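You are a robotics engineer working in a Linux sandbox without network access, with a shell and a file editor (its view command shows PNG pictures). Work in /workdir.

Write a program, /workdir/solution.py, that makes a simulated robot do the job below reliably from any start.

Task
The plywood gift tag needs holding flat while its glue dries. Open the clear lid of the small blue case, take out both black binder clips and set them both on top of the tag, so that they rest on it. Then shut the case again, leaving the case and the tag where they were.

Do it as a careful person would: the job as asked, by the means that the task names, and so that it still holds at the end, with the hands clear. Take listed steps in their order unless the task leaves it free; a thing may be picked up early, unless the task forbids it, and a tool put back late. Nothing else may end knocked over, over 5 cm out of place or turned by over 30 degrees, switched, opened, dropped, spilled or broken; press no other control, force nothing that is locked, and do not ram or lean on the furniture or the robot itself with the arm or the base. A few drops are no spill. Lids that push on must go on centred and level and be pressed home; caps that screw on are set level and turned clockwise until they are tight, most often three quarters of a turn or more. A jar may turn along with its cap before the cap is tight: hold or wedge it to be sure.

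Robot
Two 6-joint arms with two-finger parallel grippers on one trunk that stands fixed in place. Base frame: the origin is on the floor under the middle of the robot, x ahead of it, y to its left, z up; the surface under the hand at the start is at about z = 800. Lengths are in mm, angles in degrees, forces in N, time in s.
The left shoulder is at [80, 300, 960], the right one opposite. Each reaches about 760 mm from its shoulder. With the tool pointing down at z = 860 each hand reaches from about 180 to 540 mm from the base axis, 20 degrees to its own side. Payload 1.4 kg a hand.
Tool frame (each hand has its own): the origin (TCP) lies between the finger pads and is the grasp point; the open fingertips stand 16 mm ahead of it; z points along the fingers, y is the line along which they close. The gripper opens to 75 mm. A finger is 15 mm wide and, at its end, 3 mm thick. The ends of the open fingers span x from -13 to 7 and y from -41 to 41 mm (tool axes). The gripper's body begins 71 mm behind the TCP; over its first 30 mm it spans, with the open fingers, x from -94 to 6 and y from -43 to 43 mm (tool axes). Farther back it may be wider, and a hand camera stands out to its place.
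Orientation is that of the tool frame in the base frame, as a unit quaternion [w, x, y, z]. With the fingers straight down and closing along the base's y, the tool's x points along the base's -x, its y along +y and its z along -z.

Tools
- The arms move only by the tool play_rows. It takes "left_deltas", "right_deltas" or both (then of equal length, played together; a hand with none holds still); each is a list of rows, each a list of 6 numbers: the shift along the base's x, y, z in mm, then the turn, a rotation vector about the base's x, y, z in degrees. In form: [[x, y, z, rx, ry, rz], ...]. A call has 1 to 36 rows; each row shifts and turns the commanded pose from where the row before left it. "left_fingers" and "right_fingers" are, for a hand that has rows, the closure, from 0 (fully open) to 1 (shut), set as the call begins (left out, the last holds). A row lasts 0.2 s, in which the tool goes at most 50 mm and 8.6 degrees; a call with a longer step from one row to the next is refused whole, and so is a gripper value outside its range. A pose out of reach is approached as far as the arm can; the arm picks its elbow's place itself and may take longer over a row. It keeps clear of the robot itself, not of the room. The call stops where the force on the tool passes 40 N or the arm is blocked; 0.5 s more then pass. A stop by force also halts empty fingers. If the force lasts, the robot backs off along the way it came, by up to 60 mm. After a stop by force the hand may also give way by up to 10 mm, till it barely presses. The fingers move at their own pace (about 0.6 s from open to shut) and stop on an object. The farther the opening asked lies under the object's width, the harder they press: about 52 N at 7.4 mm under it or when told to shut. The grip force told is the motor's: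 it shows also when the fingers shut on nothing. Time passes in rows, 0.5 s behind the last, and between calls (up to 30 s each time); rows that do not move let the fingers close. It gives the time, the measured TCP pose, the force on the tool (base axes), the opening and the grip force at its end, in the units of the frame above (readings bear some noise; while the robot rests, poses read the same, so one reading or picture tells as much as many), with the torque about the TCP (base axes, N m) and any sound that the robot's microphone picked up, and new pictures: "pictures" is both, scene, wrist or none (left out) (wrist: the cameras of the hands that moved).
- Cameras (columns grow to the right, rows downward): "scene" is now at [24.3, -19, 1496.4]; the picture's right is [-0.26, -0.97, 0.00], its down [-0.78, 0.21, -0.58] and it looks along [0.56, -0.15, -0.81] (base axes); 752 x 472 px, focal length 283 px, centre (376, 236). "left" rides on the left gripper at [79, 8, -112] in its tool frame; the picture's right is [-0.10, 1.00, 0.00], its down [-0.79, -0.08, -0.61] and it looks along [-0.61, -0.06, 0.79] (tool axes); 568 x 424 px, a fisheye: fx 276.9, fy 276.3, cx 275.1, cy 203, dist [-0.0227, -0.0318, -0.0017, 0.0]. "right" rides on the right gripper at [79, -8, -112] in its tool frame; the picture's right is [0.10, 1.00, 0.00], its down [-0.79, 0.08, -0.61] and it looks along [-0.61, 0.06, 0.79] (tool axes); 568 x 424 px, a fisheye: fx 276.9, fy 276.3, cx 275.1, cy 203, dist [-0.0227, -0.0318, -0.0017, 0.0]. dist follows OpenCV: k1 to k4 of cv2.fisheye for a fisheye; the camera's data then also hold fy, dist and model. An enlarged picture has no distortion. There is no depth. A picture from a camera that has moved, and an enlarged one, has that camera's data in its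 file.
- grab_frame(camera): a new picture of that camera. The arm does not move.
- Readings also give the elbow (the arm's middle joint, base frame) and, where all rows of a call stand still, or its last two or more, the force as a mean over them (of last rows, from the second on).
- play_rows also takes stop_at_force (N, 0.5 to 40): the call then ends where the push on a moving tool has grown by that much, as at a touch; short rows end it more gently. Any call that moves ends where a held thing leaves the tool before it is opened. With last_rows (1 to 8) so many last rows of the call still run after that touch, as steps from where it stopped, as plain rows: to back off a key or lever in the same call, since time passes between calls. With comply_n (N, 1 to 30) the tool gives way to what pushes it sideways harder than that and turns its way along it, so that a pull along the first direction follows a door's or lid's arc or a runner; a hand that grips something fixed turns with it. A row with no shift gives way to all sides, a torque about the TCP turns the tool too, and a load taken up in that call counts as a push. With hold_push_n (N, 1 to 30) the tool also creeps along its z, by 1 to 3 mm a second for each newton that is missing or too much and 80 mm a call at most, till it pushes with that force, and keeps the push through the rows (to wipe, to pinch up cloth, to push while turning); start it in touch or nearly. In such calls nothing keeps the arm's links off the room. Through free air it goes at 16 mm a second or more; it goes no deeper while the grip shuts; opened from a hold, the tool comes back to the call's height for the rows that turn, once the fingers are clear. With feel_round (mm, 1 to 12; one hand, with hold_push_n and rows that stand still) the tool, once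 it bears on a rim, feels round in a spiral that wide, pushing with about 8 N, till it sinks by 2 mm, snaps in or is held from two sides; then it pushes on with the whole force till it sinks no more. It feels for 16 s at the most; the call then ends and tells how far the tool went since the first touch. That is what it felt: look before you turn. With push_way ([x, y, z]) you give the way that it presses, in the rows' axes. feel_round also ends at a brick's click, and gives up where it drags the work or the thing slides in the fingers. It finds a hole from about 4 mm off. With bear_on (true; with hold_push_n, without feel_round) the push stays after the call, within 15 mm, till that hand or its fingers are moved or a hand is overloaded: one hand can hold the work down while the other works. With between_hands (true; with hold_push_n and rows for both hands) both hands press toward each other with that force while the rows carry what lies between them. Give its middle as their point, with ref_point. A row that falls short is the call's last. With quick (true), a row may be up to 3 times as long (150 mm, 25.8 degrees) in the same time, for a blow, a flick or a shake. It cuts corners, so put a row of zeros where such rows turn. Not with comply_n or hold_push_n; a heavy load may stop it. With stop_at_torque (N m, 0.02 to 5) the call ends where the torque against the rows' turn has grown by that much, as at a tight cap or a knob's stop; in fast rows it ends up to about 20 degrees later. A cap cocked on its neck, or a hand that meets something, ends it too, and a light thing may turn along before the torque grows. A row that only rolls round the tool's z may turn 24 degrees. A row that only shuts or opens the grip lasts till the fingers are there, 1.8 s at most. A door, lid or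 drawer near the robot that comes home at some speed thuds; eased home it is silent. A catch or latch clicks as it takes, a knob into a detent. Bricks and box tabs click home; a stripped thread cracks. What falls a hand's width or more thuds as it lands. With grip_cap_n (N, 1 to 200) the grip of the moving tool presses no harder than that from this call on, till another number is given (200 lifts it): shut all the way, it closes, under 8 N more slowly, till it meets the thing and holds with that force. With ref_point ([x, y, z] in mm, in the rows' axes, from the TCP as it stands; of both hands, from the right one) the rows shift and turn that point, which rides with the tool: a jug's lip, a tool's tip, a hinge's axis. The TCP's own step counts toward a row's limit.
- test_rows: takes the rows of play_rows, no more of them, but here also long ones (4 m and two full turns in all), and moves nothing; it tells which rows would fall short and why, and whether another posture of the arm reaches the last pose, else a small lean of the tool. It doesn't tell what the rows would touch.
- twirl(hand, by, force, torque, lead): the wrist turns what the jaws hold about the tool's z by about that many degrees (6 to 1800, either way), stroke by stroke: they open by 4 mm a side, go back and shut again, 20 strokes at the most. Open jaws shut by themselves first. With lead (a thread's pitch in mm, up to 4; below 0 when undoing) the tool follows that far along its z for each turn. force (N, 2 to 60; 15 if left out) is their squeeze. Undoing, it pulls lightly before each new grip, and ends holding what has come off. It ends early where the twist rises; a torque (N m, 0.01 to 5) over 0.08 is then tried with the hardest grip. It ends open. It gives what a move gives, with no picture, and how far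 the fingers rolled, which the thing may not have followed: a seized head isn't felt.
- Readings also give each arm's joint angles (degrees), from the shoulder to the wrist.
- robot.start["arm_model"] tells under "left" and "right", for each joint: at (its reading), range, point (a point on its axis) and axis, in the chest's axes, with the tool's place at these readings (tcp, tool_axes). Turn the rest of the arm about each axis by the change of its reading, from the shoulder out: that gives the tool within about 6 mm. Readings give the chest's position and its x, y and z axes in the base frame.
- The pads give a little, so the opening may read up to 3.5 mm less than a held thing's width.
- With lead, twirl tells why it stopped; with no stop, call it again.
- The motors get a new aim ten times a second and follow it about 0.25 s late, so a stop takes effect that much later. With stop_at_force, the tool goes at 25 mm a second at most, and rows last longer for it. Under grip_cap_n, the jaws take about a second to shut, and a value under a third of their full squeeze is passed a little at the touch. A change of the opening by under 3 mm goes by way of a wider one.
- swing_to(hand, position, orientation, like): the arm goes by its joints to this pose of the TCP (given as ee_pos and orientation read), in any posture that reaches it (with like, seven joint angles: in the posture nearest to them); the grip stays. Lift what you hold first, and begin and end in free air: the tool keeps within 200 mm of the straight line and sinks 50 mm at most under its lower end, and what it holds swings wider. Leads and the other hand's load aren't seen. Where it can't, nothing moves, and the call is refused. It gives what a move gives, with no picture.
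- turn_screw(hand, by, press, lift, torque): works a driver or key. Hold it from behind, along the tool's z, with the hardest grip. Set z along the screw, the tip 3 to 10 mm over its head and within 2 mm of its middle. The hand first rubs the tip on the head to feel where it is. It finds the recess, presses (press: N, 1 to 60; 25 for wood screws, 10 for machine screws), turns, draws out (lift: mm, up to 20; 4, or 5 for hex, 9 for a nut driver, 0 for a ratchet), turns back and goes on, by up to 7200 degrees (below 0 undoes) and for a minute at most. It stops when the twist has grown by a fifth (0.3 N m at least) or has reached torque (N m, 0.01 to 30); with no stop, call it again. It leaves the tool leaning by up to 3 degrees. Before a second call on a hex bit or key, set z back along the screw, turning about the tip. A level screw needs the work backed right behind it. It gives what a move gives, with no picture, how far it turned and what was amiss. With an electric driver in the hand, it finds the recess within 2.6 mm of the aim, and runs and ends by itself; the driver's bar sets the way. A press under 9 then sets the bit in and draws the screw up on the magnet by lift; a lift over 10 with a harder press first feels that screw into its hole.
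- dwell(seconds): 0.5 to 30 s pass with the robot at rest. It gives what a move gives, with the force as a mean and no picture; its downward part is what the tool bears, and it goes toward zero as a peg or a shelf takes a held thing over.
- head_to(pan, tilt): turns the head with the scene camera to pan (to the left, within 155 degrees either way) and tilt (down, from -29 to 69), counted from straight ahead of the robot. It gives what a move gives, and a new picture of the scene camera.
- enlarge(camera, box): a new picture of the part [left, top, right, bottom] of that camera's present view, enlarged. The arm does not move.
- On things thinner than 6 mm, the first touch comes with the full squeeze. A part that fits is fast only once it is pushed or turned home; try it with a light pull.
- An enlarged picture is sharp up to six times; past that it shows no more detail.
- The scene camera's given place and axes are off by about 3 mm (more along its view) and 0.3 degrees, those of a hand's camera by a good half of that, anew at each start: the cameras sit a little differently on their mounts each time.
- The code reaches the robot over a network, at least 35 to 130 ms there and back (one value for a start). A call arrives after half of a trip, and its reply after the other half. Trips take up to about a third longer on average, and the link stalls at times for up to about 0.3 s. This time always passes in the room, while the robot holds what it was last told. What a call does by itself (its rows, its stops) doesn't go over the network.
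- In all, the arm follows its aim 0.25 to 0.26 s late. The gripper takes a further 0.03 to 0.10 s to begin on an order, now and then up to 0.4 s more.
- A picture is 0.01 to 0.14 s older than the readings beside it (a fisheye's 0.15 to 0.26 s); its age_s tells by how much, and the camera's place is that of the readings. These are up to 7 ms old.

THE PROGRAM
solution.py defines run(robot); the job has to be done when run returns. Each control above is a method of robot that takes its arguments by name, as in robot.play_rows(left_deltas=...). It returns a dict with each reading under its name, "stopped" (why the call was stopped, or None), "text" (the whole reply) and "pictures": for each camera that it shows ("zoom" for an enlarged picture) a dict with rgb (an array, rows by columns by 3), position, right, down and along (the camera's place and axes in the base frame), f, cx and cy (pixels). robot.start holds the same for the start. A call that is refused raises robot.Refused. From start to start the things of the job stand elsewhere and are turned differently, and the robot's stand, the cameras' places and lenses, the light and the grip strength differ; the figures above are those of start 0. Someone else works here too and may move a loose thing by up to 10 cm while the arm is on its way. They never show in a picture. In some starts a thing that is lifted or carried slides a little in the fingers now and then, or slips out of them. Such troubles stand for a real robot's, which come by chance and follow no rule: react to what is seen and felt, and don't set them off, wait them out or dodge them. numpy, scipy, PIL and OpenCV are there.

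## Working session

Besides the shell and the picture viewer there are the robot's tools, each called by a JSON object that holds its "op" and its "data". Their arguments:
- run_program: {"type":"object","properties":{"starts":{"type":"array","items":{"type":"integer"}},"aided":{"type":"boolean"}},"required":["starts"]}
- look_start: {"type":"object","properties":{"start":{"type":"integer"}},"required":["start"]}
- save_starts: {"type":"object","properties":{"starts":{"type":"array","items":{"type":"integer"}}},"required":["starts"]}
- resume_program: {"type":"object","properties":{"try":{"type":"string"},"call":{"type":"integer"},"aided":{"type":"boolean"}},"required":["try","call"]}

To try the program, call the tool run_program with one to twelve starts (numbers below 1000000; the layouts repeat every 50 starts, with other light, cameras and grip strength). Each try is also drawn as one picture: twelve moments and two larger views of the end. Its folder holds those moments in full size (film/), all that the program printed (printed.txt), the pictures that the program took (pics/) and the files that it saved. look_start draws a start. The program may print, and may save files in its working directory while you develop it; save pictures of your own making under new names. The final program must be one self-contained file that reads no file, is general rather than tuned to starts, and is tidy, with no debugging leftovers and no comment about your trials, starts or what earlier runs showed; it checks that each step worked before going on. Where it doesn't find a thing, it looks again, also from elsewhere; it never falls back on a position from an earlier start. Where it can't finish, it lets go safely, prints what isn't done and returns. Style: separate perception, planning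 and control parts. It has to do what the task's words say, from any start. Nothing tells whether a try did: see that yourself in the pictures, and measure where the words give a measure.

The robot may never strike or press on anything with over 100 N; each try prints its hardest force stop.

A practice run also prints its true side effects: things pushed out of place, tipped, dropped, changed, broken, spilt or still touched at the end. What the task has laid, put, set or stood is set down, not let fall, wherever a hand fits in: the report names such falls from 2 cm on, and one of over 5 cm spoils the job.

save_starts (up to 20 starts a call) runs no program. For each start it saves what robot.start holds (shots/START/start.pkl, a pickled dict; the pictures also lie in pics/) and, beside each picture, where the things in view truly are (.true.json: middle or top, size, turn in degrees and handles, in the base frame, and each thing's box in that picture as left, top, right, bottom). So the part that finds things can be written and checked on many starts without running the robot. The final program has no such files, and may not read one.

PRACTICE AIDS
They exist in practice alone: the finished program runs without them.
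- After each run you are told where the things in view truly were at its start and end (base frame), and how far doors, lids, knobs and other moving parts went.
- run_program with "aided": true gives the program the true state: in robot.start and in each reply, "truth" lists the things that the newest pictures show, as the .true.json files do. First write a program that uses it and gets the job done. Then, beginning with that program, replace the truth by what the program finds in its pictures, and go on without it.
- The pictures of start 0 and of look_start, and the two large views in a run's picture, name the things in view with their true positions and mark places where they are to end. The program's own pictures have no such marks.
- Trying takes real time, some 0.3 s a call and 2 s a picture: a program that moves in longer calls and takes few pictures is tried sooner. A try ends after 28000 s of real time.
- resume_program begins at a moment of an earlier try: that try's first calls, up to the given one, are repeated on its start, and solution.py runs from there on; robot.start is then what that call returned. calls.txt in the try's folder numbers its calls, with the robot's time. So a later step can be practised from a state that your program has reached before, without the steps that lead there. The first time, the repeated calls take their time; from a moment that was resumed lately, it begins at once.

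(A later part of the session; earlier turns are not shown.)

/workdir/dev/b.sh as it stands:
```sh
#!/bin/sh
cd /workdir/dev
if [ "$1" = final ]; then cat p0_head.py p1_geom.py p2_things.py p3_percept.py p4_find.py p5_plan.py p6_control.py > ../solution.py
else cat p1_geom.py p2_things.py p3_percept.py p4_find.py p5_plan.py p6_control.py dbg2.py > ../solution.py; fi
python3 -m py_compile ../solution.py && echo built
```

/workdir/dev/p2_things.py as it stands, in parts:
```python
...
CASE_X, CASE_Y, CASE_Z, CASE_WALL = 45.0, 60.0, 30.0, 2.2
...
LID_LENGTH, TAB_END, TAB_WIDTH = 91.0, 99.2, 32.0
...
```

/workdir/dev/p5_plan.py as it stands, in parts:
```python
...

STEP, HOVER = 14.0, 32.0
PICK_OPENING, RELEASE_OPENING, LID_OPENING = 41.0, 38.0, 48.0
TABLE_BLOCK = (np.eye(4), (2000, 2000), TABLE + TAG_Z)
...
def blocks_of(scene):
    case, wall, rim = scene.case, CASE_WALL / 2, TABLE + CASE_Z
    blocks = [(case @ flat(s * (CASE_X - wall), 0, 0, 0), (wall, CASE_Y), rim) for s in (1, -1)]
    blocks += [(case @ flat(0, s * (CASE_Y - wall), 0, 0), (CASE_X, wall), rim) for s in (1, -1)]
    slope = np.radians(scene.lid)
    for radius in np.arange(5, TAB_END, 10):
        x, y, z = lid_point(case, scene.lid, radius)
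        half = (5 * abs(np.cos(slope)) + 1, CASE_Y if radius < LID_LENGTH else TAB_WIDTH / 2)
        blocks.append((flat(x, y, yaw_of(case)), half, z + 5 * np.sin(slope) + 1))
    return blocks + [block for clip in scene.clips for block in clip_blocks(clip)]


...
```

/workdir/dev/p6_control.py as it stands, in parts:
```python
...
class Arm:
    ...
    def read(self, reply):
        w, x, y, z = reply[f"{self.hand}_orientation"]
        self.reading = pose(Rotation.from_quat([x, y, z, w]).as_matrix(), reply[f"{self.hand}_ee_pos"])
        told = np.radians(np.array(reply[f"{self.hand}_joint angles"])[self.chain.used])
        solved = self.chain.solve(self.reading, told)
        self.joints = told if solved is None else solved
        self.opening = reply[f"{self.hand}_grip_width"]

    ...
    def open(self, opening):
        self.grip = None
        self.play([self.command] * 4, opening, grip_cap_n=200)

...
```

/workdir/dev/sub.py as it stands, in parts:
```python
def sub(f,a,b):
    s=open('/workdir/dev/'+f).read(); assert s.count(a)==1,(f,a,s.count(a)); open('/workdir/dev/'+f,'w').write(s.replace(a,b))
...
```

```bash
cd /workdir; cat dev/p3_percept.py
```

```text
# ---------------------------------------------------------------- perception: cameras


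class View:
    """A picture with its camera."""

    def __init__(self, picture, gains=1.0, advance=0.0):
        self.rgb = (np.asarray(picture["rgb"]) * gains).astype(np.float32)
        self.focal = np.array([picture["f"], picture.get("fy", picture["f"])])
        self.centre = np.array([picture["cx"], picture["cy"]]) - 0.5
        self.dist = picture["dist"] if picture.get("model") == "fisheye" else None
        axes = np.array([picture["right"], picture["down"], picture["along"]]).T
        self.pose = pose(Rotation.from_matrix(axes).as_matrix(), picture["position"] + advance * axes[:, 2])

    def bend(self, angle):
        return angle * np.polyval([*self.dist[::-1], 1], angle ** 2)

    def project(self, points, camera=None):
        local = apply(inverse(self.pose if camera is None else camera), points)
        across, depth = local[..., :2], local[..., 2:]
        if self.dist is None:
            return self.centre + self.focal * across / np.maximum(depth, 1e-3)
        radius = np.linalg.norm(across, axis=-1, keepdims=True) + 1e-9
        return self.centre + self.focal * across / radius * self.bend(np.minimum(np.arctan2(radius, depth), 1.35))

    def rays(self, pixels):
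        """Unit rays through pixels, in camera axes."""
        across = (np.asarray(pixels, float) - self.centre) / self.focal
        radius = np.linalg.norm(across, axis=-1, keepdims=True) + 1e-9
        if self.dist is None:
            angle = np.arctan(radius)
        else:
            angles = np.linspace(0, 1.3, 400)
            angle = np.interp(radius, self.bend(angles), angles)
        return np.concatenate([np.sin(angle) * across / radius, np.cos(angle)], -1)

    def on_plane(self, pixels, z):
        rays = self.rays(pixels) @ self.pose[:3, :3].T
        return self.pose[:3, 3] + rays * (z - self.pose[2, 3]) / np.minimum(rays[..., 2:], -1e-3)

    def sample(self, image, points, border=cv2.BORDER_CONSTANT):
        """The image's values at a two-dimensional array of points in space."""
        pixels = self.project(points).astype(np.float32)
        return cv2.remap(image, pixels[..., 0], pixels[..., 1], cv2.INTER_LINEAR, borderMode=border)

    def cover(self, points, grow=0):
        """Mask of the convex solid with these corners."""
        mask = np.zeros(self.rgb.shape[:2], np.uint8)
        hull = cv2.convexHull(np.clip(self.project(points) * 16, -1e6, 1e6).astype(np.int32))
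        cv2.fillConvexPoly(mask, hull, 1, shift=4)
        return (widen(mask, grow) if grow else mask) > 0


def white_balance(view):
    """Gains that bring the table's wood to one colour, whatever the camera's cast and brightness."""
    pixels = lattice(*[np.arange(0, size, 3) for size in view.rgb.shape[1::-1]]).astype(int)
    x, y, _ = view.on_plane(pixels, TABLE).T
    colours = view.rgb[pixels[:, 1], pixels[:, 0]][(np.abs(x - 460) < 80) & (np.abs(y) < 380)]
    light = colours.sum(1)
    return np.array([129, 105, 78]) / np.median(colours[light > 0.7 * np.percentile(light, 75)], 0)


def blur(image, sigma):
    return cv2.GaussianBlur(image.astype(np.float32), (0, 0), sigma)


def widen(mask, pixels):
    """The mask grown by so many pixels, or shrunk if they are negative."""
    disc = cv2.getStructuringElement(cv2.MORPH_ELLIPSE, (2 * abs(pixels) + 1,) * 2)
    return (cv2.dilate if pixels > 0 else cv2.erode)(mask.astype(np.uint8), disc) > 0


def blueness(rgb):
    smooth = blur(rgb, 0.8)
    return (smooth[..., 2] - smooth[..., 0]) / (smooth[..., 2] + smooth[..., 0] + 10)


def blobs(mask, least):
    """The connected parts of a mask with at least so many pixels, largest first."""
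    _, labels, stats, _ = cv2.connectedComponentsWithStats(mask.astype(np.uint8), connectivity=4)
    areas = stats[1:, cv2.CC_STAT_AREA]
    return [labels == k + 1 for k in np.argsort(-areas) if areas[k] >= least]


def outline(mask):
    """Pixels on the outer border of a mask."""
    contours, _ = cv2.findContours(mask.astype(np.uint8), cv2.RETR_EXTERNAL, cv2.CHAIN_APPROX_NONE)
    return max(contours, key=len)[:, 0].astype(float)


def outside_of(corners, pixels):
    """How far pixels lie outside the convex hull of the corners; negative inside."""
    hull = corners[cv2.convexHull(corners.astype(np.float32), returnPoints=False)[:, 0]]
    sides = np.roll(hull, -1, 0) - hull
    normals = sides[:, ::-1] * [1, -1] / (np.linalg.norm(sides, axis=1, keepdims=True) + 1e-9)
    return (pixels @ normals.T - (hull * normals).sum(1)).max(1)


def edge_pixels(image, corners, reach):
    """Where the image falls most steeply going outward across the convex hull of the corners."""
    hull = corners[cv2.convexHull(corners.astype(np.float32), returnPoints=False)[:, 0]]
    offsets, found = np.arange(-reach, reach + 0.1, 0.25), []
    for a, b in zip(hull, np.roll(hull, -1, 0)):
        length = np.linalg.norm(b - a)
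        if length < 12:
            continue
        along = (b - a) / length
        normal = along[::-1] * [1, -1]
        stops = a + np.arange(4, length - 3, 3)[:, None] * along
        grid = (stops[:, None] + offsets[:, None] * normal).astype(np.float32)
        profiles = cv2.remap(image, grid[..., 0], grid[..., 1], cv2.INTER_CUBIC, borderMode=cv2.BORDER_REPLICATE)
        fall = -np.gradient(cv2.GaussianBlur(profiles, (0, 0), 2.5, sigmaY=0.8), axis=1)
        found.append(stops + offsets[fall.argmax(1), None] * normal)
    return np.vstack(found)


# ---------------------------------------------------------------- perception: where a hand truly is


def wood_mask(rgb):
    smooth = blur(rgb, 1.0) + 1
    light = smooth.sum(2)
    mask = (smooth[..., 0] > 1.12 * smooth[..., 2]) & (smooth[..., 0] > smooth[..., 1]) & (light > 90)
    return mask & (light > 0.45 * np.median(light[mask])) if mask.any() else mask


def masked_blur(image, mask, sigma):
    return blur(image * mask, sigma) / (blur(mask, sigma) + 1e-3)


def grain(image, mask):
    return np.clip(masked_blur(image, mask, 0.8) - masked_blur(image, mask, 4), -0.04, 0.04) * mask


def log_light(rgb):
    return np.log(rgb.sum(2) + 20)


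def peak(scores):
    """Where a match's scores peak, and how sharply in each direction: not at all if the match is poor."""
    _, best, _, (i, j) = cv2.minMaxLoc(scores)
    if best < 0.35 or not (0 < i < len(scores) - 1 and 0 < j < len(scores) - 1):
        return np.zeros(2), np.zeros((2, 2))
    n = scores[j - 1:j + 2, i - 1:i + 2].astype(float)
    slope = np.array([n[1, 2] - n[1, 0], n[2, 1] - n[0, 1]]) / 2
    mixed = (n[0, 2] + n[2, 0] - n[2, 2] - n[0, 0]) / 4
    curves, axes = np.linalg.eigh([[2 * best - n[1, 2] - n[1, 0], mixed], [mixed, 2 * best - n[2, 1] - n[0, 1]]])
    curves = np.maximum(curves, 1e-3)
    return (i, j) + np.clip(axes @ (axes.T @ slope / curves), -1, 1), (axes * np.sqrt(curves * best / (1.02 - best))).T


class TableMap:
    """The table's wood grain from above; a hand camera is located by matching its picture to it."""

    LOW, HIGH, STEP = np.array([230.0, -440.0]), np.array([730.0, 400.0]), 0.5
    PASSES = ((45, 28, 18, (12, 8, 6, 4, 3, 2, 1.5, 1, 1)), (10, 20, 16, (2, 1.5, 1, 0.7, 0.5)),
              (4, 16, 14, (1, 0.7, 0.5, 0.4)), (3, 16, 14, (0.5, 0.4, 0.3, 0.3)))

    def __init__(self, views):
        x, y = np.meshgrid(*[np.arange(a, b, self.STEP) for a, b in zip(self.LOW, self.HIGH)], indexing="ij")
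        points = np.stack([x, y, np.full(x.shape, TABLE)], -1)
        total, weights = np.zeros(x.shape, np.float32), np.zeros(x.shape, np.float32)
        for view in views:
            mask = widen(wood_mask(view.rgb), -3)
            mask[[0, -1]] = mask[:, [0, -1]] = False
            light = log_light(view.rgb)
            weight = view.sample(np.minimum(cv2.distanceTransform(mask.astype(np.uint8), cv2.DIST_L2, 3), 10), points)
            total += weight * view.sample(light - masked_blur(light, mask, 20), points)
            weights += weight
        self.image = total / (weights + 1e-6)
        self.known = (weights > 0.5).astype(np.uint8)

    def render(self, rays, camera):
        """What a camera would see of the map, where that is known, and the points it sees."""
        rays = rays @ camera[:3, :3].T
        points = camera[:3, 3] + rays * (TABLE - camera[2, 3]) / np.minimum(rays[..., 2:], -0.05)
        rows, columns = np.moveaxis(((points[..., :2] - self.LOW) / self.STEP).astype(np.float32), -1, 0)
        fine = [cv2.resize(cells, None, fx=2, fy=2) for cells in (columns, rows)]
        image = cv2.resize(cv2.remap(self.image, *fine, cv2.INTER_LINEAR), rows.shape[::-1],
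                           interpolation=cv2.INTER_AREA)
        known = (cv2.remap(self.known, columns, rows, cv2.INTER_NEAREST) > 0) & (rays[..., 2] < -0.22)
        return image, known, points

    def matches(self, rays, camera, seen, visible, reach, half, stride):
        """For patches of the map: the table point, the pixel where the picture shows it, and how sharply each way."""
        image, known, points = self.render(rays, camera)
        expected, padded, found = grain(image, known), np.pad(seen, reach), []
        for y in range(half, image.shape[0] - half, stride):
            for x in range(half, image.shape[1] - half, stride):
                patch = np.s_[y - half:y + half + 1, x - half:x + half + 1]
                if known[y, x] and known[patch].mean() >= 0.7 and visible[patch].mean() >= 0.5:
                    window = padded[y - half:y + half + 1 + 2 * reach, x - half:x + half + 1 + 2 * reach]
                    offset, sharpness = peak(cv2.matchTemplate(window, expected[patch], cv2.TM_CCORR_NORMED))
                    found.append((points[y, x], offset + (x - reach, y - reach), sharpness))
        return [np.array(column) for column in zip(*found)]

    def align(self, view, guess, camera):
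        """The camera's pose, sought from a pose near the guess; how many patches agree on it, and of how many."""
        height, width = view.rgb.shape[:2]
        rays = view.rays(np.stack(np.meshgrid(np.arange(width), np.arange(height)), -1))
        visible = widen(wood_mask(view.rgb), -2)
        seen = grain(log_light(view.rgb), visible)
        trust = np.diag(np.array([15, 15, 15, 0.08, 0.08, 0.08]) ** -2.0)
        steps = np.diag([0.1] * 3 + [1e-3] * 3)
        for reach, half, stride, tolerances in self.PASSES:
            found = self.matches(rays, camera, seen, visible, reach, half, stride)
            if not found:
                return guess, 0, 0
            points, pixels, sharpness = found
            for tolerance in tolerances:
                now = view.project(points, camera)
                J = np.stack([(view.project(points, nudged(camera, s)) - now) / s.sum() for s in steps], -1)
                J = sharpness @ J / tolerance
                miss = np.einsum("nij,nj->ni", sharpness, pixels - now) / tolerance
                weights = (1 + (miss ** 2).sum(1)) ** -2 * sharpness.any((1, 2))
                back = np.r_[guess[:3, 3] - camera[:3, 3], turn_between(camera, guess)]
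                camera = nudged(camera, np.linalg.solve(np.einsum("n,nik,nil->kl", weights, J, J) + trust,
                                                        np.einsum("n,nik,ni->k", weights, J, miss) + trust @ back))
        return camera, weights.sum(), len(weights)

    def locate(self, view, guess):
        """The camera's true pose, sought from several sides if the guess is far off; or None."""
        for change in (np.zeros(3), *(0.07 * np.eye(3)), *(-0.07 * np.eye(3))):
            camera, agreeing, patches = self.align(view, guess, nudged(guess, np.r_[0, 0, 0, change]))
            if agreeing > max(22, 0.26 * patches):
                return camera
        return None


TIP_X, TIP_Z, TIP_HALF = 7.0, 13.8, 0.9


def fingertip(view, tool, side, opening):
    """Pixel of one fingertip's corner, or None."""
    y, z = np.meshgrid(np.arange(-10, 10, 0.1) + side * (opening / 2 + TIP_HALF), np.arange(0, 30, 0.1))
    light = view.sample(view.rgb.sum(2), apply(tool, np.stack([np.full(y.shape, TIP_X), y, z], -1)))
    dark, bright = np.percentile(light[:30], 10), np.median(light[-60:])
    fingers = [part for part in blobs(light < (dark + bright) / 2, 1000) if part[0].any()]
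    if not fingers or bright < 1.6 * dark:
        return None
    end = np.nonzero(fingers[0].sum(1) >= 12)[0].max()
    if not 40 < end < len(z) - 40:
        return None
    shaft = np.s_[end - 30:end - 10]
    return view.project(apply(tool, [TIP_X, y[shaft][fingers[0][shaft]].mean(), z[end, 0]]))


def camera_mount(view, tool, opening):
    """The hand camera's pose in the tool frame, set right by where it sees the open fingertips; or None."""
    pixels = [fingertip(view, tool, side, opening) for side in (1, -1)]
    if any(pixel is None for pixel in pixels):
        return None
    tips = np.array([[TIP_X, side * (opening / 2 + TIP_HALF), TIP_Z] for side in (1, -1)])
    given = inverse(tool) @ view.pose
    fit = least_squares(lambda shift: (view.project(tips, shifted(given, shift)) - pixels).ravel(), np.zeros(3))
    return shifted(given, fit.x) if np.abs(fit.fun).max() < 1.5 and np.linalg.norm(fit.x) < 13 else None


# ---------------------------------------------------------------- perception: the case


def spot_cases(view):
    """Rough poses of blue things of the case's size, likeliest first."""
    spots = []
    for part in blobs(widen(widen(blueness(view.rgb) > 0.03, 2), -2), 250):
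        points = view.on_plane(outline(part), TABLE + CASE_Z / 2)[:, :2]
        (x, y), (a, b), angle = cv2.minAreaRect(points.astype(np.float32))
        misfit = abs(max(a, b) - 2 * CASE_Y - 5) + abs(min(a, b) - 2 * CASE_X - 18)
        if misfit < 60 and 200 < x < 750 and abs(y) < 450:
            spots.append((misfit, flat(x, y, (angle + (90 if a > b else 0) + 90) % 180 - 90)))
    return [spot for _, spot in sorted(spots, key=lambda entry: entry[0])]


def fit_case(view, guess, fit_distance=False):
    """The case's pose by its blue outline, and how much nearer the camera is than it says; or None."""
    expected = view.cover(apply(guess, CASE_BODY))
    blue = blueness(view.rgb)
    parts = blobs(widen(widen(blue > 0.4 * np.median(blue[~expected]), 2), -2), 0.15 * expected.sum())
    if not parts:
        return None
    border = outline(max(parts, key=lambda part: (part & expected).sum()))

    def corners(x, solid):
        camera = shifted(view.pose, x[3] * view.pose[:3, 2]) if len(x) > 3 else view.pose
        return view.project(apply(flat(*x[:3]), solid), camera)

    def misses(x, pixels):
        return np.min([outside_of(corners(x, solid), pixels) for solid in (CASE_BODY, HINGE_BAR)], 0)

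    x = np.array([guess[0, 3], guess[1, 3], yaw_of(guess)])
    for tolerance in (15, 4):
        x = least_squares(misses, x, loss="cauchy", f_scale=tolerance, args=(border,)).x
    x = np.r_[x, 0.0] if fit_distance else x
    for reach in (6, 3):
        edges = edge_pixels(-view.rgb.sum(2), corners(x, CASE_MOUTH), reach)
        x = least_squares(lambda x: outside_of(corners(x, CASE_MOUTH), edges), x, loss="cauchy", f_scale=0.5).x
    if (np.abs(misses(x, border)) < 3).sum() < 0.55 * len(outline(expected)):
        return None
    return flat(*x[:3]), (x[3] if fit_distance else 0.0)
```

```bash
cd /workdir; cat dev/p4_find.py; cat dev/t35.py dev/t59.py dev/sub.py
```

```text
# ---------------------------------------------------------------- perception: fitting things by their edges


class Edges:
    """The edges in a view, less what some solids hide, for telling how well a thing's wireframe lies on them."""

    def __init__(self, view, near, solids=(), margin=3):
        self.view = view
        self.scale = np.linalg.norm(np.subtract(*view.project([near, near + view.pose[:3, 0]])))
        light = np.log(blur(view.rgb, 0.8) + 20)
        gy, gx = np.gradient(light, axis=(0, 1))
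        xx, yy, xy = (gx * gx).mean(2), (gy * gy).mean(2), (gx * gy).mean(2)
        seen = ~np.any([np.zeros(xx.shape, bool), *(view.cover(solid, margin) for solid in solids)], 0)
        field = np.dstack([yy - xx, -2 * xy]) / (xx + yy + 0.03 ** 2)[..., None]
        field = np.dstack([field * seen[..., None], seen])
        self.coarse, self.fine = blur(field, 1.1 * self.scale), blur(field, 0.3 * self.scale)

    def agreement(self, points, directions, weights, field):
        """For each row of points, how well edges run through them in these directions: 1 at best."""
        run = self.view.project(points + directions) - self.view.project(points)
        angle = 2 * np.arctan2(run[..., 1], run[..., 0])
        values = self.view.sample(field, points)
        along = values[..., 0] * np.cos(angle) + values[..., 1] * np.sin(angle)
        return (along * weights).sum(1) / np.maximum((values[..., 2] * weights).sum(1), 0.4 * weights.sum(1))

    def scores(self, frame, places, field):
        """The agreement of a wireframe at places, given as rows of x, y, z, yaw."""
        result = []
        for part in np.array_split(places, 1 + len(places) // 2000):
            R = Rotation.from_euler("z", part[:, 3:], degrees=True).as_matrix().transpose(0, 2, 1)
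            points = frame.points @ R + part[:, None, :3]
            facing = ((self.view.pose[:3, 3] - points) * (frame.normals @ R)).sum(2) > 0
            result.append(self.agreement(points, frame.directions @ R, facing, field))
        return np.concatenate(result)

    def polish(self, frame, place):
        """The best pose close to a place, and its score."""
        degree = np.degrees(1 / np.linalg.norm(frame.points[:, :2], axis=1).max())
        for step, field in ((0.8, self.coarse), (0.5, self.fine), (0.2, self.fine)):
            offsets = step * np.arange(-2, 3)
            places = place + lattice(offsets, offsets, [0], degree * offsets)
            scores = self.scores(frame, places, field)
            place = places[scores.argmax()]
        return flat(*place[[0, 1, 3, 2]]), scores.max()

    def fit(self, frame, guess, reach=8, turns=(-6, -3, 0, 3, 6)):
        """The best pose within reach of a guess, and its score."""
        offsets = np.arange(-reach, reach + 0.1, 1.5)
        places = np.r_[guess[:3, 3], yaw_of(guess)] + lattice(offsets, offsets, [0], turns)
        return self.polish(frame, places[self.scores(frame, places, self.coarse).argmax()])


# ---------------------------------------------------------------- perception: lid, tag and clips


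def near_walls(view, case):
    """The walls of the case that hide some of its inside."""
    camera = apply(inverse(case), view.pose[:3, 3])
    return [apply(case, np.vstack([solid[side * solid[:, axis] > 0] for solid in (CASE_BODY, CASE_MOUTH)]))
            for axis, half in enumerate((CASE_X, CASE_Y)) for side in (1, -1) if side * camera[axis] > half]


def lid_angle(view, case):
    """The lid's angle, by where its blue tab is seen."""
    angles = np.arange(50, 123, 0.5)
    middle, half = (LID_LENGTH + TAB_END) / 2, TAB_WIDTH / 2
    across = np.r_[np.linspace(3 - half, half - 3, 8), half + np.arange(4, 12, 2), -half - np.arange(4, 12, 2)]
    blue = view.sample(blueness(view.rgb), np.array([[lid_point(case, a, middle, y) for y in across] for a in angles]))
    inside = np.sort(blue[:, :8])[:, 1]
    contrast = (inside - np.maximum(blue[:, 8:12].mean(1), blue[:, 12:].mean(1))) * (inside > 0)
    if contrast.max() > 0.12:
        peak = (contrast > 0.5 * contrast.max()) & (np.abs(angles - angles[contrast.argmax()]) < 7)
        return angles[peak].mean()
    if Edges(view, case[:3, 3]).fit(TAB_EDGES, case, 0, [0])[1] > 0.4:
        return 0.0
    # The tab neither stands out nor lies on the case: it is seen end on, against the hinge.
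    x, _, z = apply(inverse(case), view.pose[:3, 3]) - HINGE
    return np.degrees(np.arctan2(z, -x)) + 2


def spot_tag(view, low, high):
    """The tag's rough pose within a stretch of table, by its yellower hue, and how much of it shows."""
    step, half = 2.0, np.arange(-56, 57, 2.0)
    cells = np.stack(np.meshgrid(*[np.arange(a - 56, b + 57, step) for a, b in zip(low, high)], [TABLE + TAG_Z],
                                 indexing="ij"), -1)[:, :, 0]
    wood = widen(wood_mask(view.rgb), -1)
    hue = masked_blur(np.log(view.rgb + 5) @ [-0.68, 1, -0.32], wood, 1.5)
    seen = view.sample(wood.astype(np.float32), cells) > 0.9
    hue = view.sample(hue, cells)
    around = masked_blur(hue, seen, 30)
    around = masked_blur(hue, seen & (hue < around + 0.012), 25)
    evidence = (np.clip((hue - around) / 0.032, 0, 1) * 2 - 1) * seen
    best = (0, None)
    for yaw in range(0, 360, 5):
        off = off_tag(apply(flat(0, 0, -yaw), lattice(half, half, [0]))).reshape(len(half), -1)
        shape = (off < 0).astype(np.float32)
        scores = cv2.matchTemplate(evidence.astype(np.float32), shape, cv2.TM_CCORR)
        scores -= cv2.matchTemplate(np.maximum(evidence, 0).astype(np.float32),
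                                    ((off > 2) & (off < 8)).astype(np.float32), cv2.TM_CCORR)
        i, j = np.unravel_index(scores.argmax(), scores.shape)
        if scores[i, j] / shape.sum() > best[0]:
            best = (scores[i, j] / shape.sum(), flat(low[0] + step * i, low[1] + step * j, yaw))
    return best[::-1]


def fit_tag(edges, *guesses):
    """The tag's pose, whichever way round it lies, and its score."""
    fits = [edges.fit(TAG_EDGES, guess @ flat(0, 0, yaw, 0), 4.5) for guess in guesses for yaw in (0, 180)]
    return max(fits, key=lambda fit: fit[1])


def find_clips(view, low, high, case, tag):
    """Poses and scores of the likeliest clips in a stretch of table, sought around small grey patches."""
    edges = Edges(view, case[:3, 3], near_walls(view, case), 2)
    xs, ys = np.arange(low[0], high[0], 2.0), np.arange(low[1], high[1], 2.0)
    cells = lattice(xs, ys, [TABLE]).reshape(len(xs), len(ys), 3)
    cells[..., 2] = ground(case, tag, cells)
    blue = blueness(view.rgb)
    grey = np.abs(blue - 0.25 * np.median(blue[wood_mask(view.rgb)])) < 0.11
    grey = widen(grey, -round(2 * edges.scale)) & ~widen(widen(grey, -round(22 * edges.scale)), round(24 * edges.scale))
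    cells = cells[view.sample(grey.astype(np.float32), cells + [0, 0, CLIP_PLATE[2]]) > 0.5]
    if not len(cells):
        return []
    places = np.vstack([np.c_[cells - apply(flat(0, 0, yaw, 0), CLIP_PLATE * [1, 1, 0]), np.full(len(cells), yaw)]
                        for yaw in range(0, 360, 8)])
    scores, plates, found = edges.scores(CLIP_EDGES, places, edges.coarse), np.tile(cells[:, :2], (45, 1)), []
    for _ in range(4):
        near = np.linalg.norm(plates - plates[scores.argmax()], axis=1) < 16
        rivals = np.argsort(-np.where(near, scores, -1))[:6]
        clip, score = max([edges.polish(CLIP_EDGES, places[k]) for k in rivals], key=lambda fit: fit[1])
        if all(np.linalg.norm(apply(clip, CLIP_PLATE) - apply(other, CLIP_PLATE)) > 15 for other, _ in found):
            found.append((clip, score))
        scores[near] = -1
    return sorted(found, key=lambda fit: -fit[1])


def held_sag(edges, clip):
    """How much lower than the given pose a held clip hangs, having slid and tipped in the fingers; and the score."""
    frame, middle, view = CLIP_EDGES, CLIP_PLATE * [1, 1, 0.5], edges.view
    points, body = apply(clip, frame.points), frame.points[:, 0] < JAW[0]
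    seen = ((view.pose[:3, 3] - points) * (frame.normals @ clip[:3, :3].T)).sum(1) > 0
    seen &= body | (outside_of(view.project(points[body]), view.project(points)) > 0)
    slides = lattice((-1.5, 0, 1.5), (-0.6, 0, 0.6), np.arange(-9, 5, 0.5), range(-4, 16, 2))
    R = Rotation.from_euler("y", slides[:, 3:], degrees=True).as_matrix().transpose(0, 2, 1)
    points = apply(clip, (frame.points[seen] - middle) @ R + middle + slides[:, None, :3])
    scores = edges.agreement(points, frame.directions[seen] @ R @ clip[:3, :3].T, np.ones(points.shape[:2]), edges.fine)
    best = (scores - np.abs(slides) @ [0.005, 0, 0.007, 0.009]).argmax()
    return max(0.0, -((CLIP_UNDERSIDE - middle) @ R[best] + middle + slides[best, :3])[:, 2].min()), scores[best]


class Tabletop:
    """Where the table is free, by an overview. Bare spots have nothing but well-lit wood around them."""

    def __init__(self, view):
        wood, light = wood_mask(view.rgb), blur(view.rgb.sum(2), 2)
        lit = (wood & (light > 0.65 * np.median(light[wood]))).astype(np.float32)
        spots = lattice(np.arange(300, 620, 20), np.arange(-260, 260, 20), [TABLE])
        self.bare = spots[view.sample(lit, spots[:, None] + lattice(*[np.arange(-36, 37, 6)] * 2, [0])).mean(1) > 0.97]
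        self.view, self.covered = view, widen(widen(~wood, -18), 21).astype(np.float32)

    def free(self, points):
        """Whether no large thing, such as a mat, lies at these points."""
        return self.view.sample(self.covered, points[None]).max() < 0.5


class Eyes:
    """Takes the pictures and tells what they show."""

    HEADS = ((0, 56), (-18, 50), (18, 62))
    LOW, HIGH = np.array([270.0, -360.0]), np.array([690.0, 300.0])
    TAG_SCORE, CLIP_SCORE, CASE_SCORE = 0.45, 0.52, 0.35

    def __init__(self, robot):
        self.robot, self.advance, self.mounts = robot, 0.0, {}
        self.gains = {camera: white_balance(View(picture)) for camera, picture in robot.start["pictures"].items()}
        self.picture = self.table = None

    def view(self, camera, picture):
        return View(picture, self.gains[camera], self.advance if camera == "scene" else 0.0)

    def enlarge(self, camera, box):
        return self.view(camera, self.robot.enlarge(camera=camera, box=box)["pictures"]["zoom"])

    def zoom(self, points):
        scene = self.view("scene", self.picture)
        pixels = np.clip(scene.project(points), 0, scene.rgb.shape[1::-1])
        return self.enlarge("scene", [int(value) for value in (*pixels.min(0), *pixels.max(0))])

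    def overview(self):
        return self.zoom(lattice(*zip(self.LOW, self.HIGH), [TABLE]))

    def calibrate(self, hand, tool, opening):
        """Finds how a hand's camera sits, by its view of the open fingertips."""
        view = self.enlarge(hand, [175, 125, 380, 215])
        mount = camera_mount(view, tool, opening)
        self.mounts[hand] = inverse(tool) @ view.pose if mount is None else mount

    def survey(self, attempt):
        """Turns the head, sets the picture's scale by the case, and maps the table."""
        pan, tilt = self.HEADS[attempt % len(self.HEADS)]
        self.picture = self.robot.head_to(pan=pan, tilt=tilt)["pictures"]["scene"]
        self.advance = 0.0
        for guess in spot_cases(self.view("scene", self.picture))[:2]:
            fit = fit_case(self.zoom(apply(guess, lattice((-70, 70), (-90, 90), (0, 32)))), guess, True)
            if fit:
                self.advance = float(np.clip(fit[1], -15, 15))
                break
        self.table = TableMap([self.zoom(lattice(xs, ys, [TABLE]))
                               for xs in ((270, 490), (480, 700)) for ys in ((-380, -10), (-10, 350))])

    def examine(self, case, tag, others):
        """The scene by one enlarged picture around where things are thought to be; or None."""
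        points = np.vstack([apply(case, lattice((-70, 105), (-80, 80), [0])),
                            apply(case, lattice((10, 100), (-30, 30), [135]))]
                           + [thing[:3, 3] + lattice((-65, 65), (-65, 65), [0]) for thing in [tag, *others]])
        view = self.zoom(points)
        fit = fit_case(view, case)
        if not fit:
            return None
        case = fit[0]
        guess, _ = spot_tag(view, tag[:2, 3] - 30, tag[:2, 3] + 30)
        guesses = [tag] if guess is None else [guess, tag]
        clips = find_clips(view, points.min(0), points.max(0), case, guesses[0])
        clips = [clip for clip, score in clips[:2] if score > self.CLIP_SCORE]
        edges = Edges(view, case[:3, 3], [apply(clip, CLIP_SOLID) for clip in clips], 2)
        tag, score = fit_tag(edges, *guesses)
        return Scene(case, lid_angle(view, case), tag, clips) if score > self.TAG_SCORE else None

    def look(self, last=None, others=()):
        """The scene: sought first where things were last seen, then all over the table. None if it is not found."""
        scene = last and self.examine(last.case, last.tag, [*last.clips, *others])
        if scene and len(scene.clips) == 2:
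            return scene
        view = self.overview()
        cases, (tag, _) = spot_cases(view), spot_tag(view, self.LOW, self.HIGH)
        if not cases or tag is None:
            return scene
        clips = find_clips(view, self.LOW, self.HIGH, cases[0], tag)
        return self.examine(cases[0], tag, [clip for clip, score in clips[:2] if score > 0.3]) or scene

    def locate(self, hand, guess, picture=None):
        """A hand's view from its true place, and the tool's true pose or None if the table does not tell it."""
        view = self.view(hand, picture or self.robot.grab_frame(camera=hand)["pictures"][hand])
        camera = self.table.locate(view, guess @ self.mounts[hand])
        view.pose = guess @ self.mounts[hand] if camera is None else camera
        return view, None if camera is None else camera @ inverse(self.mounts[hand])

    def sag(self, hand, tool, opening, held):
        """How far the clip in a hand hangs below its given pose in the tool frame; None if it is not made out."""
        view = self.enlarge(hand, [205, 110, 345, 240])
        view.pose = pose(tool[:3, :3].T @ view.pose[:3, :3], self.mounts[hand][:3, 3])
        sag, score = held_sag(Edges(view, held[:3, 3], [finger(opening, side) for side in (1, -1)], 0), held)
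        return sag if score > 0.33 else None

    def hand_solids(self, hand, view, opening, held=None):
        """The fingers in a hand's view, and the clip that they hold."""
        solids = [finger(opening, side) for side in (1, -1)] + ([] if held is None else [apply(held, CLIP_SOLID)])
        return [apply(view.pose @ inverse(self.mounts[hand]), solid) for solid in solids]


# offline: whole job's travels, with random joint faults
exec(open('off.py').read())
from multiprocessing import Pool
def one(s):
    rng=np.random.default_rng(s+SEED)
    st=pickle.load(open('../shots/%d/start.pkl'%s,'rb')); models={h:TrueChain(Chain(st,h)) for h in ('left','right')}
    for m in models.values(): m.fault=np.r_[np.radians(rng.normal(size=6)*[.4,.4,.6,2.5,2.5,2.5]),np.zeros(3)]
    tr=json.load(open(glob.glob('../shots/%d/pics/*scene*.true.json'%s)[0]))['things']
    t=[t for t in tr if 'gift' in t['name']][0]; c=[t for t in tr if t['name']=='clip case'][0]
    case=flat(c['centre'][0]+3,c['centre'][1],0); tag=flat(*t['centre'][:2],t['yaw']+180)
    sc=Scene(case,0,tag,[case@flat(0,y,5,2) for y in (-25,25)]); t0=time.time(); msg='%2d %s %s'%(s,case[:2,3],tag[:2,3])
    bare=lattice(np.arange(case[0,3]-105,case[0,3]+65,20),np.arange(-260,260,20),[800])
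    class TT:
        free=staticmethod(lambda P: not ((P[:,0]>case[0,3]+100)&(P[:,1]<case[1,3]-394+305)).any())
    TT.bare=bare
    def park(h): return tool_pose((360,380 if h=='left' else -380,900),0,0)
    def go(h,a,b,o):
        p=passage(models[h],a,b,o,blocks_of(sc))
        if p is None: return 'X!'
        c=min(clearance(apply(T,hand_points(o)),blocks_of(sc)) for T in p)
        return '.' if c>11 else '(%d)'%c
    def stroke(k):
        h,p=plan_stroke(models,case,k); path=k.path(case,h,p)
        m=' %s%d'%(h[0],p)+go(h,park(h),lookout(case),48)+go(h,lookout(case),path[0],48); sc.lid=k.lid
        return m+go(h,raised(path[-1],HOVER),park(h),48)
    try:
        msg+=stroke(opening_stroke(0)); sc.lid=103
        for n in range(6):
            loose=[k for k in sc.clips if not rests_on(tag,k)]
            if not loose: break
            loose.sort(key=lambda k:(in_case(case,k[:3,3]),np.linalg.norm(k[:3,3]-tag[:3,3])))
            rest=replace(sc,clips=[k for k in sc.clips if k is not loose[0]]); P=ClipPlanner(models,rest,TT); g,pl=P.plan(loose[0])
            sl=slack(tag,apply(pl,FOOTING))
            msg+=' | %s%d/%d r%.0f '%(g.hand[0],g.pitch,g.heading,min(9,P.room(g,loose[0])))+('s%.0f d%.0f'%(sl,np.linalg.norm(pl[:2,3]-tag[:2,3])) if sl>0 else 'R')
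            msg+=('' if P.spare==7 else ' SPARE')+('' if TT.free(apply(pl,FOOTING)) else ' MAT')+go(g.hand,park(g.hand),raised(g.tool(loose[0]),HOVER+10),41)
            sc.clips=rest.clips+[pl]
            msg+=go(g.hand,raised(g.tool(pl),HOVER),park(g.hand),38)
        msg+=stroke(closing_stroke(103))+stroke(closing_stroke(72))
    except Trouble as e: msg+=' FAIL %s'%e
    return msg+' t%.0f'%(time.time()-t0)
SEED=int(sys.argv[1])
if __name__=='__main__':
    with Pool(2) as p:
        for m in p.imap(one,[int(a) for a in sys.argv[2:]] or range(35)): print(m.replace('.]',']').replace('. ',' ',2),flush=True)
# offline: whole job's travels, with random joint faults
exec(open('off.py').read())
from multiprocessing import Pool
def moved(case,tag,rng):
    while True:
        a=rng.uniform(0,6.28); T=shifted(tag,rng.uniform(60,100)*np.array([np.cos(a),np.sin(a),0]))@flat(0,0,rng.uniform(-20,20),0)
        P=apply(T,np.c_[TAG_CORNERS,np.zeros(6)]); Q=P-case[:3,3]
        if Q[:,0].min()>-140 and Q[:,0].max()<100 and (np.abs(Q[:,:2])-(55,60)).max(1).min()>15: return T
def one(s):
    rng=np.random.default_rng(s+SEED)
    st=pickle.load(open('../shots/%d/start.pkl'%s,'rb')); models={h:TrueChain(Chain(st,h)) for h in ('left','right')}
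    for m in models.values(): m.fault=np.r_[np.radians(rng.normal(size=6)*[.4,.4,.6,2.5,2.5,2.5]),np.zeros(3)]
    tr=json.load(open(glob.glob('../shots/%d/pics/*scene*.true.json'%s)[0]))['things']
    t=[t for t in tr if 'gift' in t['name']][0]; c=[t for t in tr if t['name']=='clip case'][0]
    case=flat(c['centre'][0]+3,c['centre'][1],0); tag=flat(*t['centre'][:2],t['yaw']+180)
    tag=moved(case,tag,rng); sc=Scene(case,0,tag,[case@flat(0,y,5,2) for y in (-25,25)]); t0=time.time(); msg='%2d %s %s'%(s,case[:2,3],tag[:2,3])
    bare=lattice(np.arange(case[0,3]-105,case[0,3]+65,20),np.arange(-260,260,20),[800])
    class TT:
        free=staticmethod(lambda P: not ((P[:,0]>case[0,3]+100)&(P[:,1]<case[1,3]-394+305)).any())
    TT.bare=bare
    def park(h): return tool_pose((360,380 if h=='left' else -380,900),0,0)
    def go(h,a,b,o):
        p=passage(models[h],a,b,o,blocks_of(sc))
        if p is None: return 'X!'
        c=min(clearance(apply(T,hand_points(o)),blocks_of(sc)) for T in p)
        return '.' if c>11 else '(%d)'%c
    def stroke(k):
        h,p=plan_stroke(models,case,k); path=k.path(case,h,p)
        m=' %s%d'%(h[0],p)+go(h,park(h),lookout(case),48)+go(h,lookout(case),path[0],48); sc.lid=k.lid
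        return m+go(h,raised(path[-1],HOVER),park(h),48)
    try:
        msg+=stroke(opening_stroke(0)); sc.lid=103
        for n in range(6):
            loose=[k for k in sc.clips if not rests_on(tag,k)]
            if not loose: break
            loose.sort(key=lambda k:(in_case(case,k[:3,3]),np.linalg.norm(k[:3,3]-tag[:3,3])))
            rest=replace(sc,clips=[k for k in sc.clips if k is not loose[0]]); P=ClipPlanner(models,rest,TT); g,pl=P.plan(loose[0])
            sl=slack(tag,apply(pl,FOOTING))
            msg+=' | %s%d/%d r%.0f '%(g.hand[0],g.pitch,g.heading,min(9,P.room(g,loose[0])))+('s%.0f d%.0f'%(sl,np.linalg.norm(pl[:2,3]-tag[:2,3])) if sl>0 else 'R')
            msg+=('' if P.spare==7 else ' SPARE')+('' if TT.free(apply(pl,FOOTING)) else ' MAT')+go(g.hand,park(g.hand),raised(g.tool(loose[0]),HOVER+10),41)
            sc.clips=rest.clips+[pl]
            msg+=go(g.hand,raised(g.tool(pl),HOVER),park(g.hand),38)
        msg+=stroke(closing_stroke(103))+stroke(closing_stroke(72))
    except Trouble as e: msg+=' FAIL %s'%e
    return msg+' t%.0f'%(time.time()-t0)
SEED=int(sys.argv[1])
if __name__=='__main__':
    with Pool(2) as p:
        for m in p.imap(one,[int(a) for a in sys.argv[2:]] or range(35)): print(m.replace('.]',']').replace('. ',' ',2),flush=True)
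def sub(f,a,b):
    s=open('/workdir/dev/'+f).read(); assert s.count(a)==1,(f,a,s.count(a)); open('/workdir/dev/'+f,'w').write(s.replace(a,b))
def between(f,a,b,new):
    s=open('/workdir/dev/'+f).read(); assert s.count(a)==1,(f,a,s.count(a)); i=s.index(a); j=s.index(b,i+len(a)) if b else len(s)
    open('/workdir/dev/'+f,'w').write(s[:i]+new+s[j:])
```

```bash
cd /workdir/dev; cp p5_plan.py p5_plan.bak; python3 - <<'E'
exec(open('sub.py').read())
sub('p5_plan.py','''        half = (5 * abs(np.cos(slope)) + 1, CASE_Y if radius < LID_LENGTH else TAB_WIDTH / 2)
''','''        half = (5 * abs(np.cos(slope)) + 1, LID_BERTH + (CASE_Y if radius < LID_LENGTH else TAB_WIDTH / 2))
''')
sub('p5_plan.py','STEP, HOVER = 14.0, 32.0\n','STEP, HOVER, LID_BERTH = 14.0, 32.0, 10.0\n')
E
timeout 560 python3 t35.py 100 | cut -c1-220
```

```text
 0 [438 100] [ 443 -176] l60... | r20/0 r3 s7 d23.. | l20/0 r7 R.. | r20/0 r9 s7 d18.. l25... l30... t7
 1 [538 100] [ 460 -156] l60... | l20/0 r3 R.. | r20/0 r9 s7 d23.. | l20/0 r7 R.. | r20/0 r9 s7 d18.. l45... l35... t10
 2 [538 150] [ 452 -107] l60... | l20/0 r3 R.. | r20/0 r9 s7 d23.. | l20/0 r7 R.. | r25/0 r9 s7 d16.. l45... l30... t9
 3 [438 100] [479 -23] l60... | l20/0 r3 R.. | l35/0 r9 s6 d30.. | l25/0 r5 s7 d14.. l25... l30... t9
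 4 [538 150] [ 531 -106] l60... | l20/0 r3 R.. | r30/0 r9 s7 d23.. | l20/0 r7 R.. | r30/0 r9 s7 d16.. l45... l30... t9
 5 [538  50] [472 -72] l60... | l25/0 r2 s6 d29.. | l20/0 r7 s7 d23.. l55... l40... t6
 6 [538 100] [416 -90] l60... | l20/0 r3 R.. | r20/0 r9 s7 d23.. | l20/0 r7 s7 d18.. l45... l35... t7
 7 [488  50] [ 511 -111] l60... | r20/0 r3 s7 d23.. | l20/0 r7 R.. | r20/0 r9 s7 d18.. l45... l30... t8
 8 [538 150] [485 -19] l60... | l20/0 r3 R.. | r30/0 r9 s7 d23.. | l20/0 r7 s7 d18.. l45... l30... t7
 9 [488  50] [ 440 -151] l60... | r20/0 r3 s7 d28.. | l20/0 r7 R.. | r20/0 r9 s7 d22.. l45... l30... t9
10 [538  50] [ 582 -125] l60... | r30/0 r1 s7 d29.. | l25/0 r5 R.. | r20/0 r9 s8 d15.. l55... l40... t9
11 [438 100] [ 444 -195] l60... | r20/0 r3 s7 d23.. | l20/0 r7 R.. | r20/0 r9 s7 d18.. l25... l30... t8
12 [438 100] [ 354 -186] l60... | r20/0 r3 s7 d23.. | l25/0 r5 s7 d16.. l25... l30... t5
13 [538 150] [504  -4] l60... | l20/0 r3 R.. | l30/0 r9 s7 d23.. | l25/0 r5 s7 d27.. l45... l30... t7
14 [538 100] [ 472 -119] l60... | l20/0 r3 R.. | r20/0 r9 s7 d23.. | l25/0 r5 s4 d21.. l45... l35... t8
15 [488  50] [ 465 -182] l60... | r20/0 r3 s7 d23.. | l25/0 r5 R.. | r20/0 r9 s7 d17.. l40... l30... t8
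16 [438 150] [ 413 -173] l60... | l20/0 r3 R.. | r20/0 r9 s7 d23.. | l20/0 r7 R.. | r20/0 r9 s7 d25.. l25... l30... t9
17 [488  50] [ 496 -114] l60... | r20/0 r3 s7 d23.. | l20/0 r7 R.. | r20/0 r9 s7 d18.. l40... l30... t8
18 [538 100] [ 470 -125] l60... | l20/0 r3 R.. | r25/0 r9 s7 d23.. | l25/0 r5 s6 d17.. l45... l35... t7
19 [538 100] [590 -53] l60... | l20/0 r3 R.. | r40/0 r9 s6 d30.. | l20/0 r7 R.. | r25/0 r9 s7 d17.. l45... l35... t14
20 [438 100] [364 -92] l60... | r20/0 r3 s7 d23.. | l25/0 r5 s7 d25.. l25... l30... t5
21 [538 100] [573 -59] l60... | l20/0 r3 R.. | r30/0 r9 s6 d31.. | l20/0 r7 R.. | r25/0 r9 s9 d15.. l45... l35... t14
22 [488 100] [523 -26] l60... | l20/0 r3 R.. | r25/0 r9 s5 d27.. | l25/0 r5 s4 d20.. l35... l30... t9
23 [538  50] [ 547 -241] l60... | r30/0 r1 s6 d31.. | l25/0 r5 R.. | r20/0 r9 s8 d16.. l55... l40... t10
24 [538  50] [ 482 -211] l60... | r30/0 r1 s6 d29.. | l25/0 r5 R.. | r20/0 r9 s9 d17.. l50... l40... t10
25 [488 150] [361 -66] l60... | l20/0 r3 s7 d23.. | l20/0 r7 s7 d17.. l35... l30... t5
26 [488 150] [394 -70] l60... | l20/0 r3 s7 d23.. | l20/0 r7 s7 d18.. l35... l30... t5
27 [438 100] [367 -69] l60... | l20/0 r3 s7 d23.. | l20/0 r7 s7 d25.. l25... l30... t5
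28 [488 100] [ 454 -189] l60... | l20/0 r3 R.. | r20/0 r9 s7 d23.. | l20/0 r7 R.. | r20/0 r9 s7 d18.. l35... l30... t10
29 [488 150] [ 392 -101] l60... | l20/0 r3 s7 d23.. | l20/0 r7 s7 d16.. l35... l30... t5
30 [538 150] [ 537 -167] l60... | l20/0 r3 R.. | r20/0 r9 s6 d26.. | l25/0 r5 R.. | r25/0 r9 s8 d16.. l45... l30... t10
31 [438 150] [376 -15] l60... | l20/0 r3 s7 d23.. | l20/0 r7 s7 d17.. l25... l30... t4
32 [488 100] [452 -32] l60... | l20/0 r3 s6 d29.. | l20/0 r7 s9 d14.. l35... l30... t5
33 [488 100] [ 544 -174] l60... | l20/0 r3 R.. | r35/0 r9 s6 d29.. | l25/0 r5 R.. | r25/0 r9 s9 d14.. l35... l30... t11
34 [438 100] [490 -46] l60... | r20/0 r3 s7 d23.. | l20/0 r7 s7 d16.(9) l25... l30... t6
```

```bash
cd /workdir/dev; ./b.sh; timeout 570 python3 t59.py 200 | grep -c . ; timeout 1 true
```

```text
built
35
```

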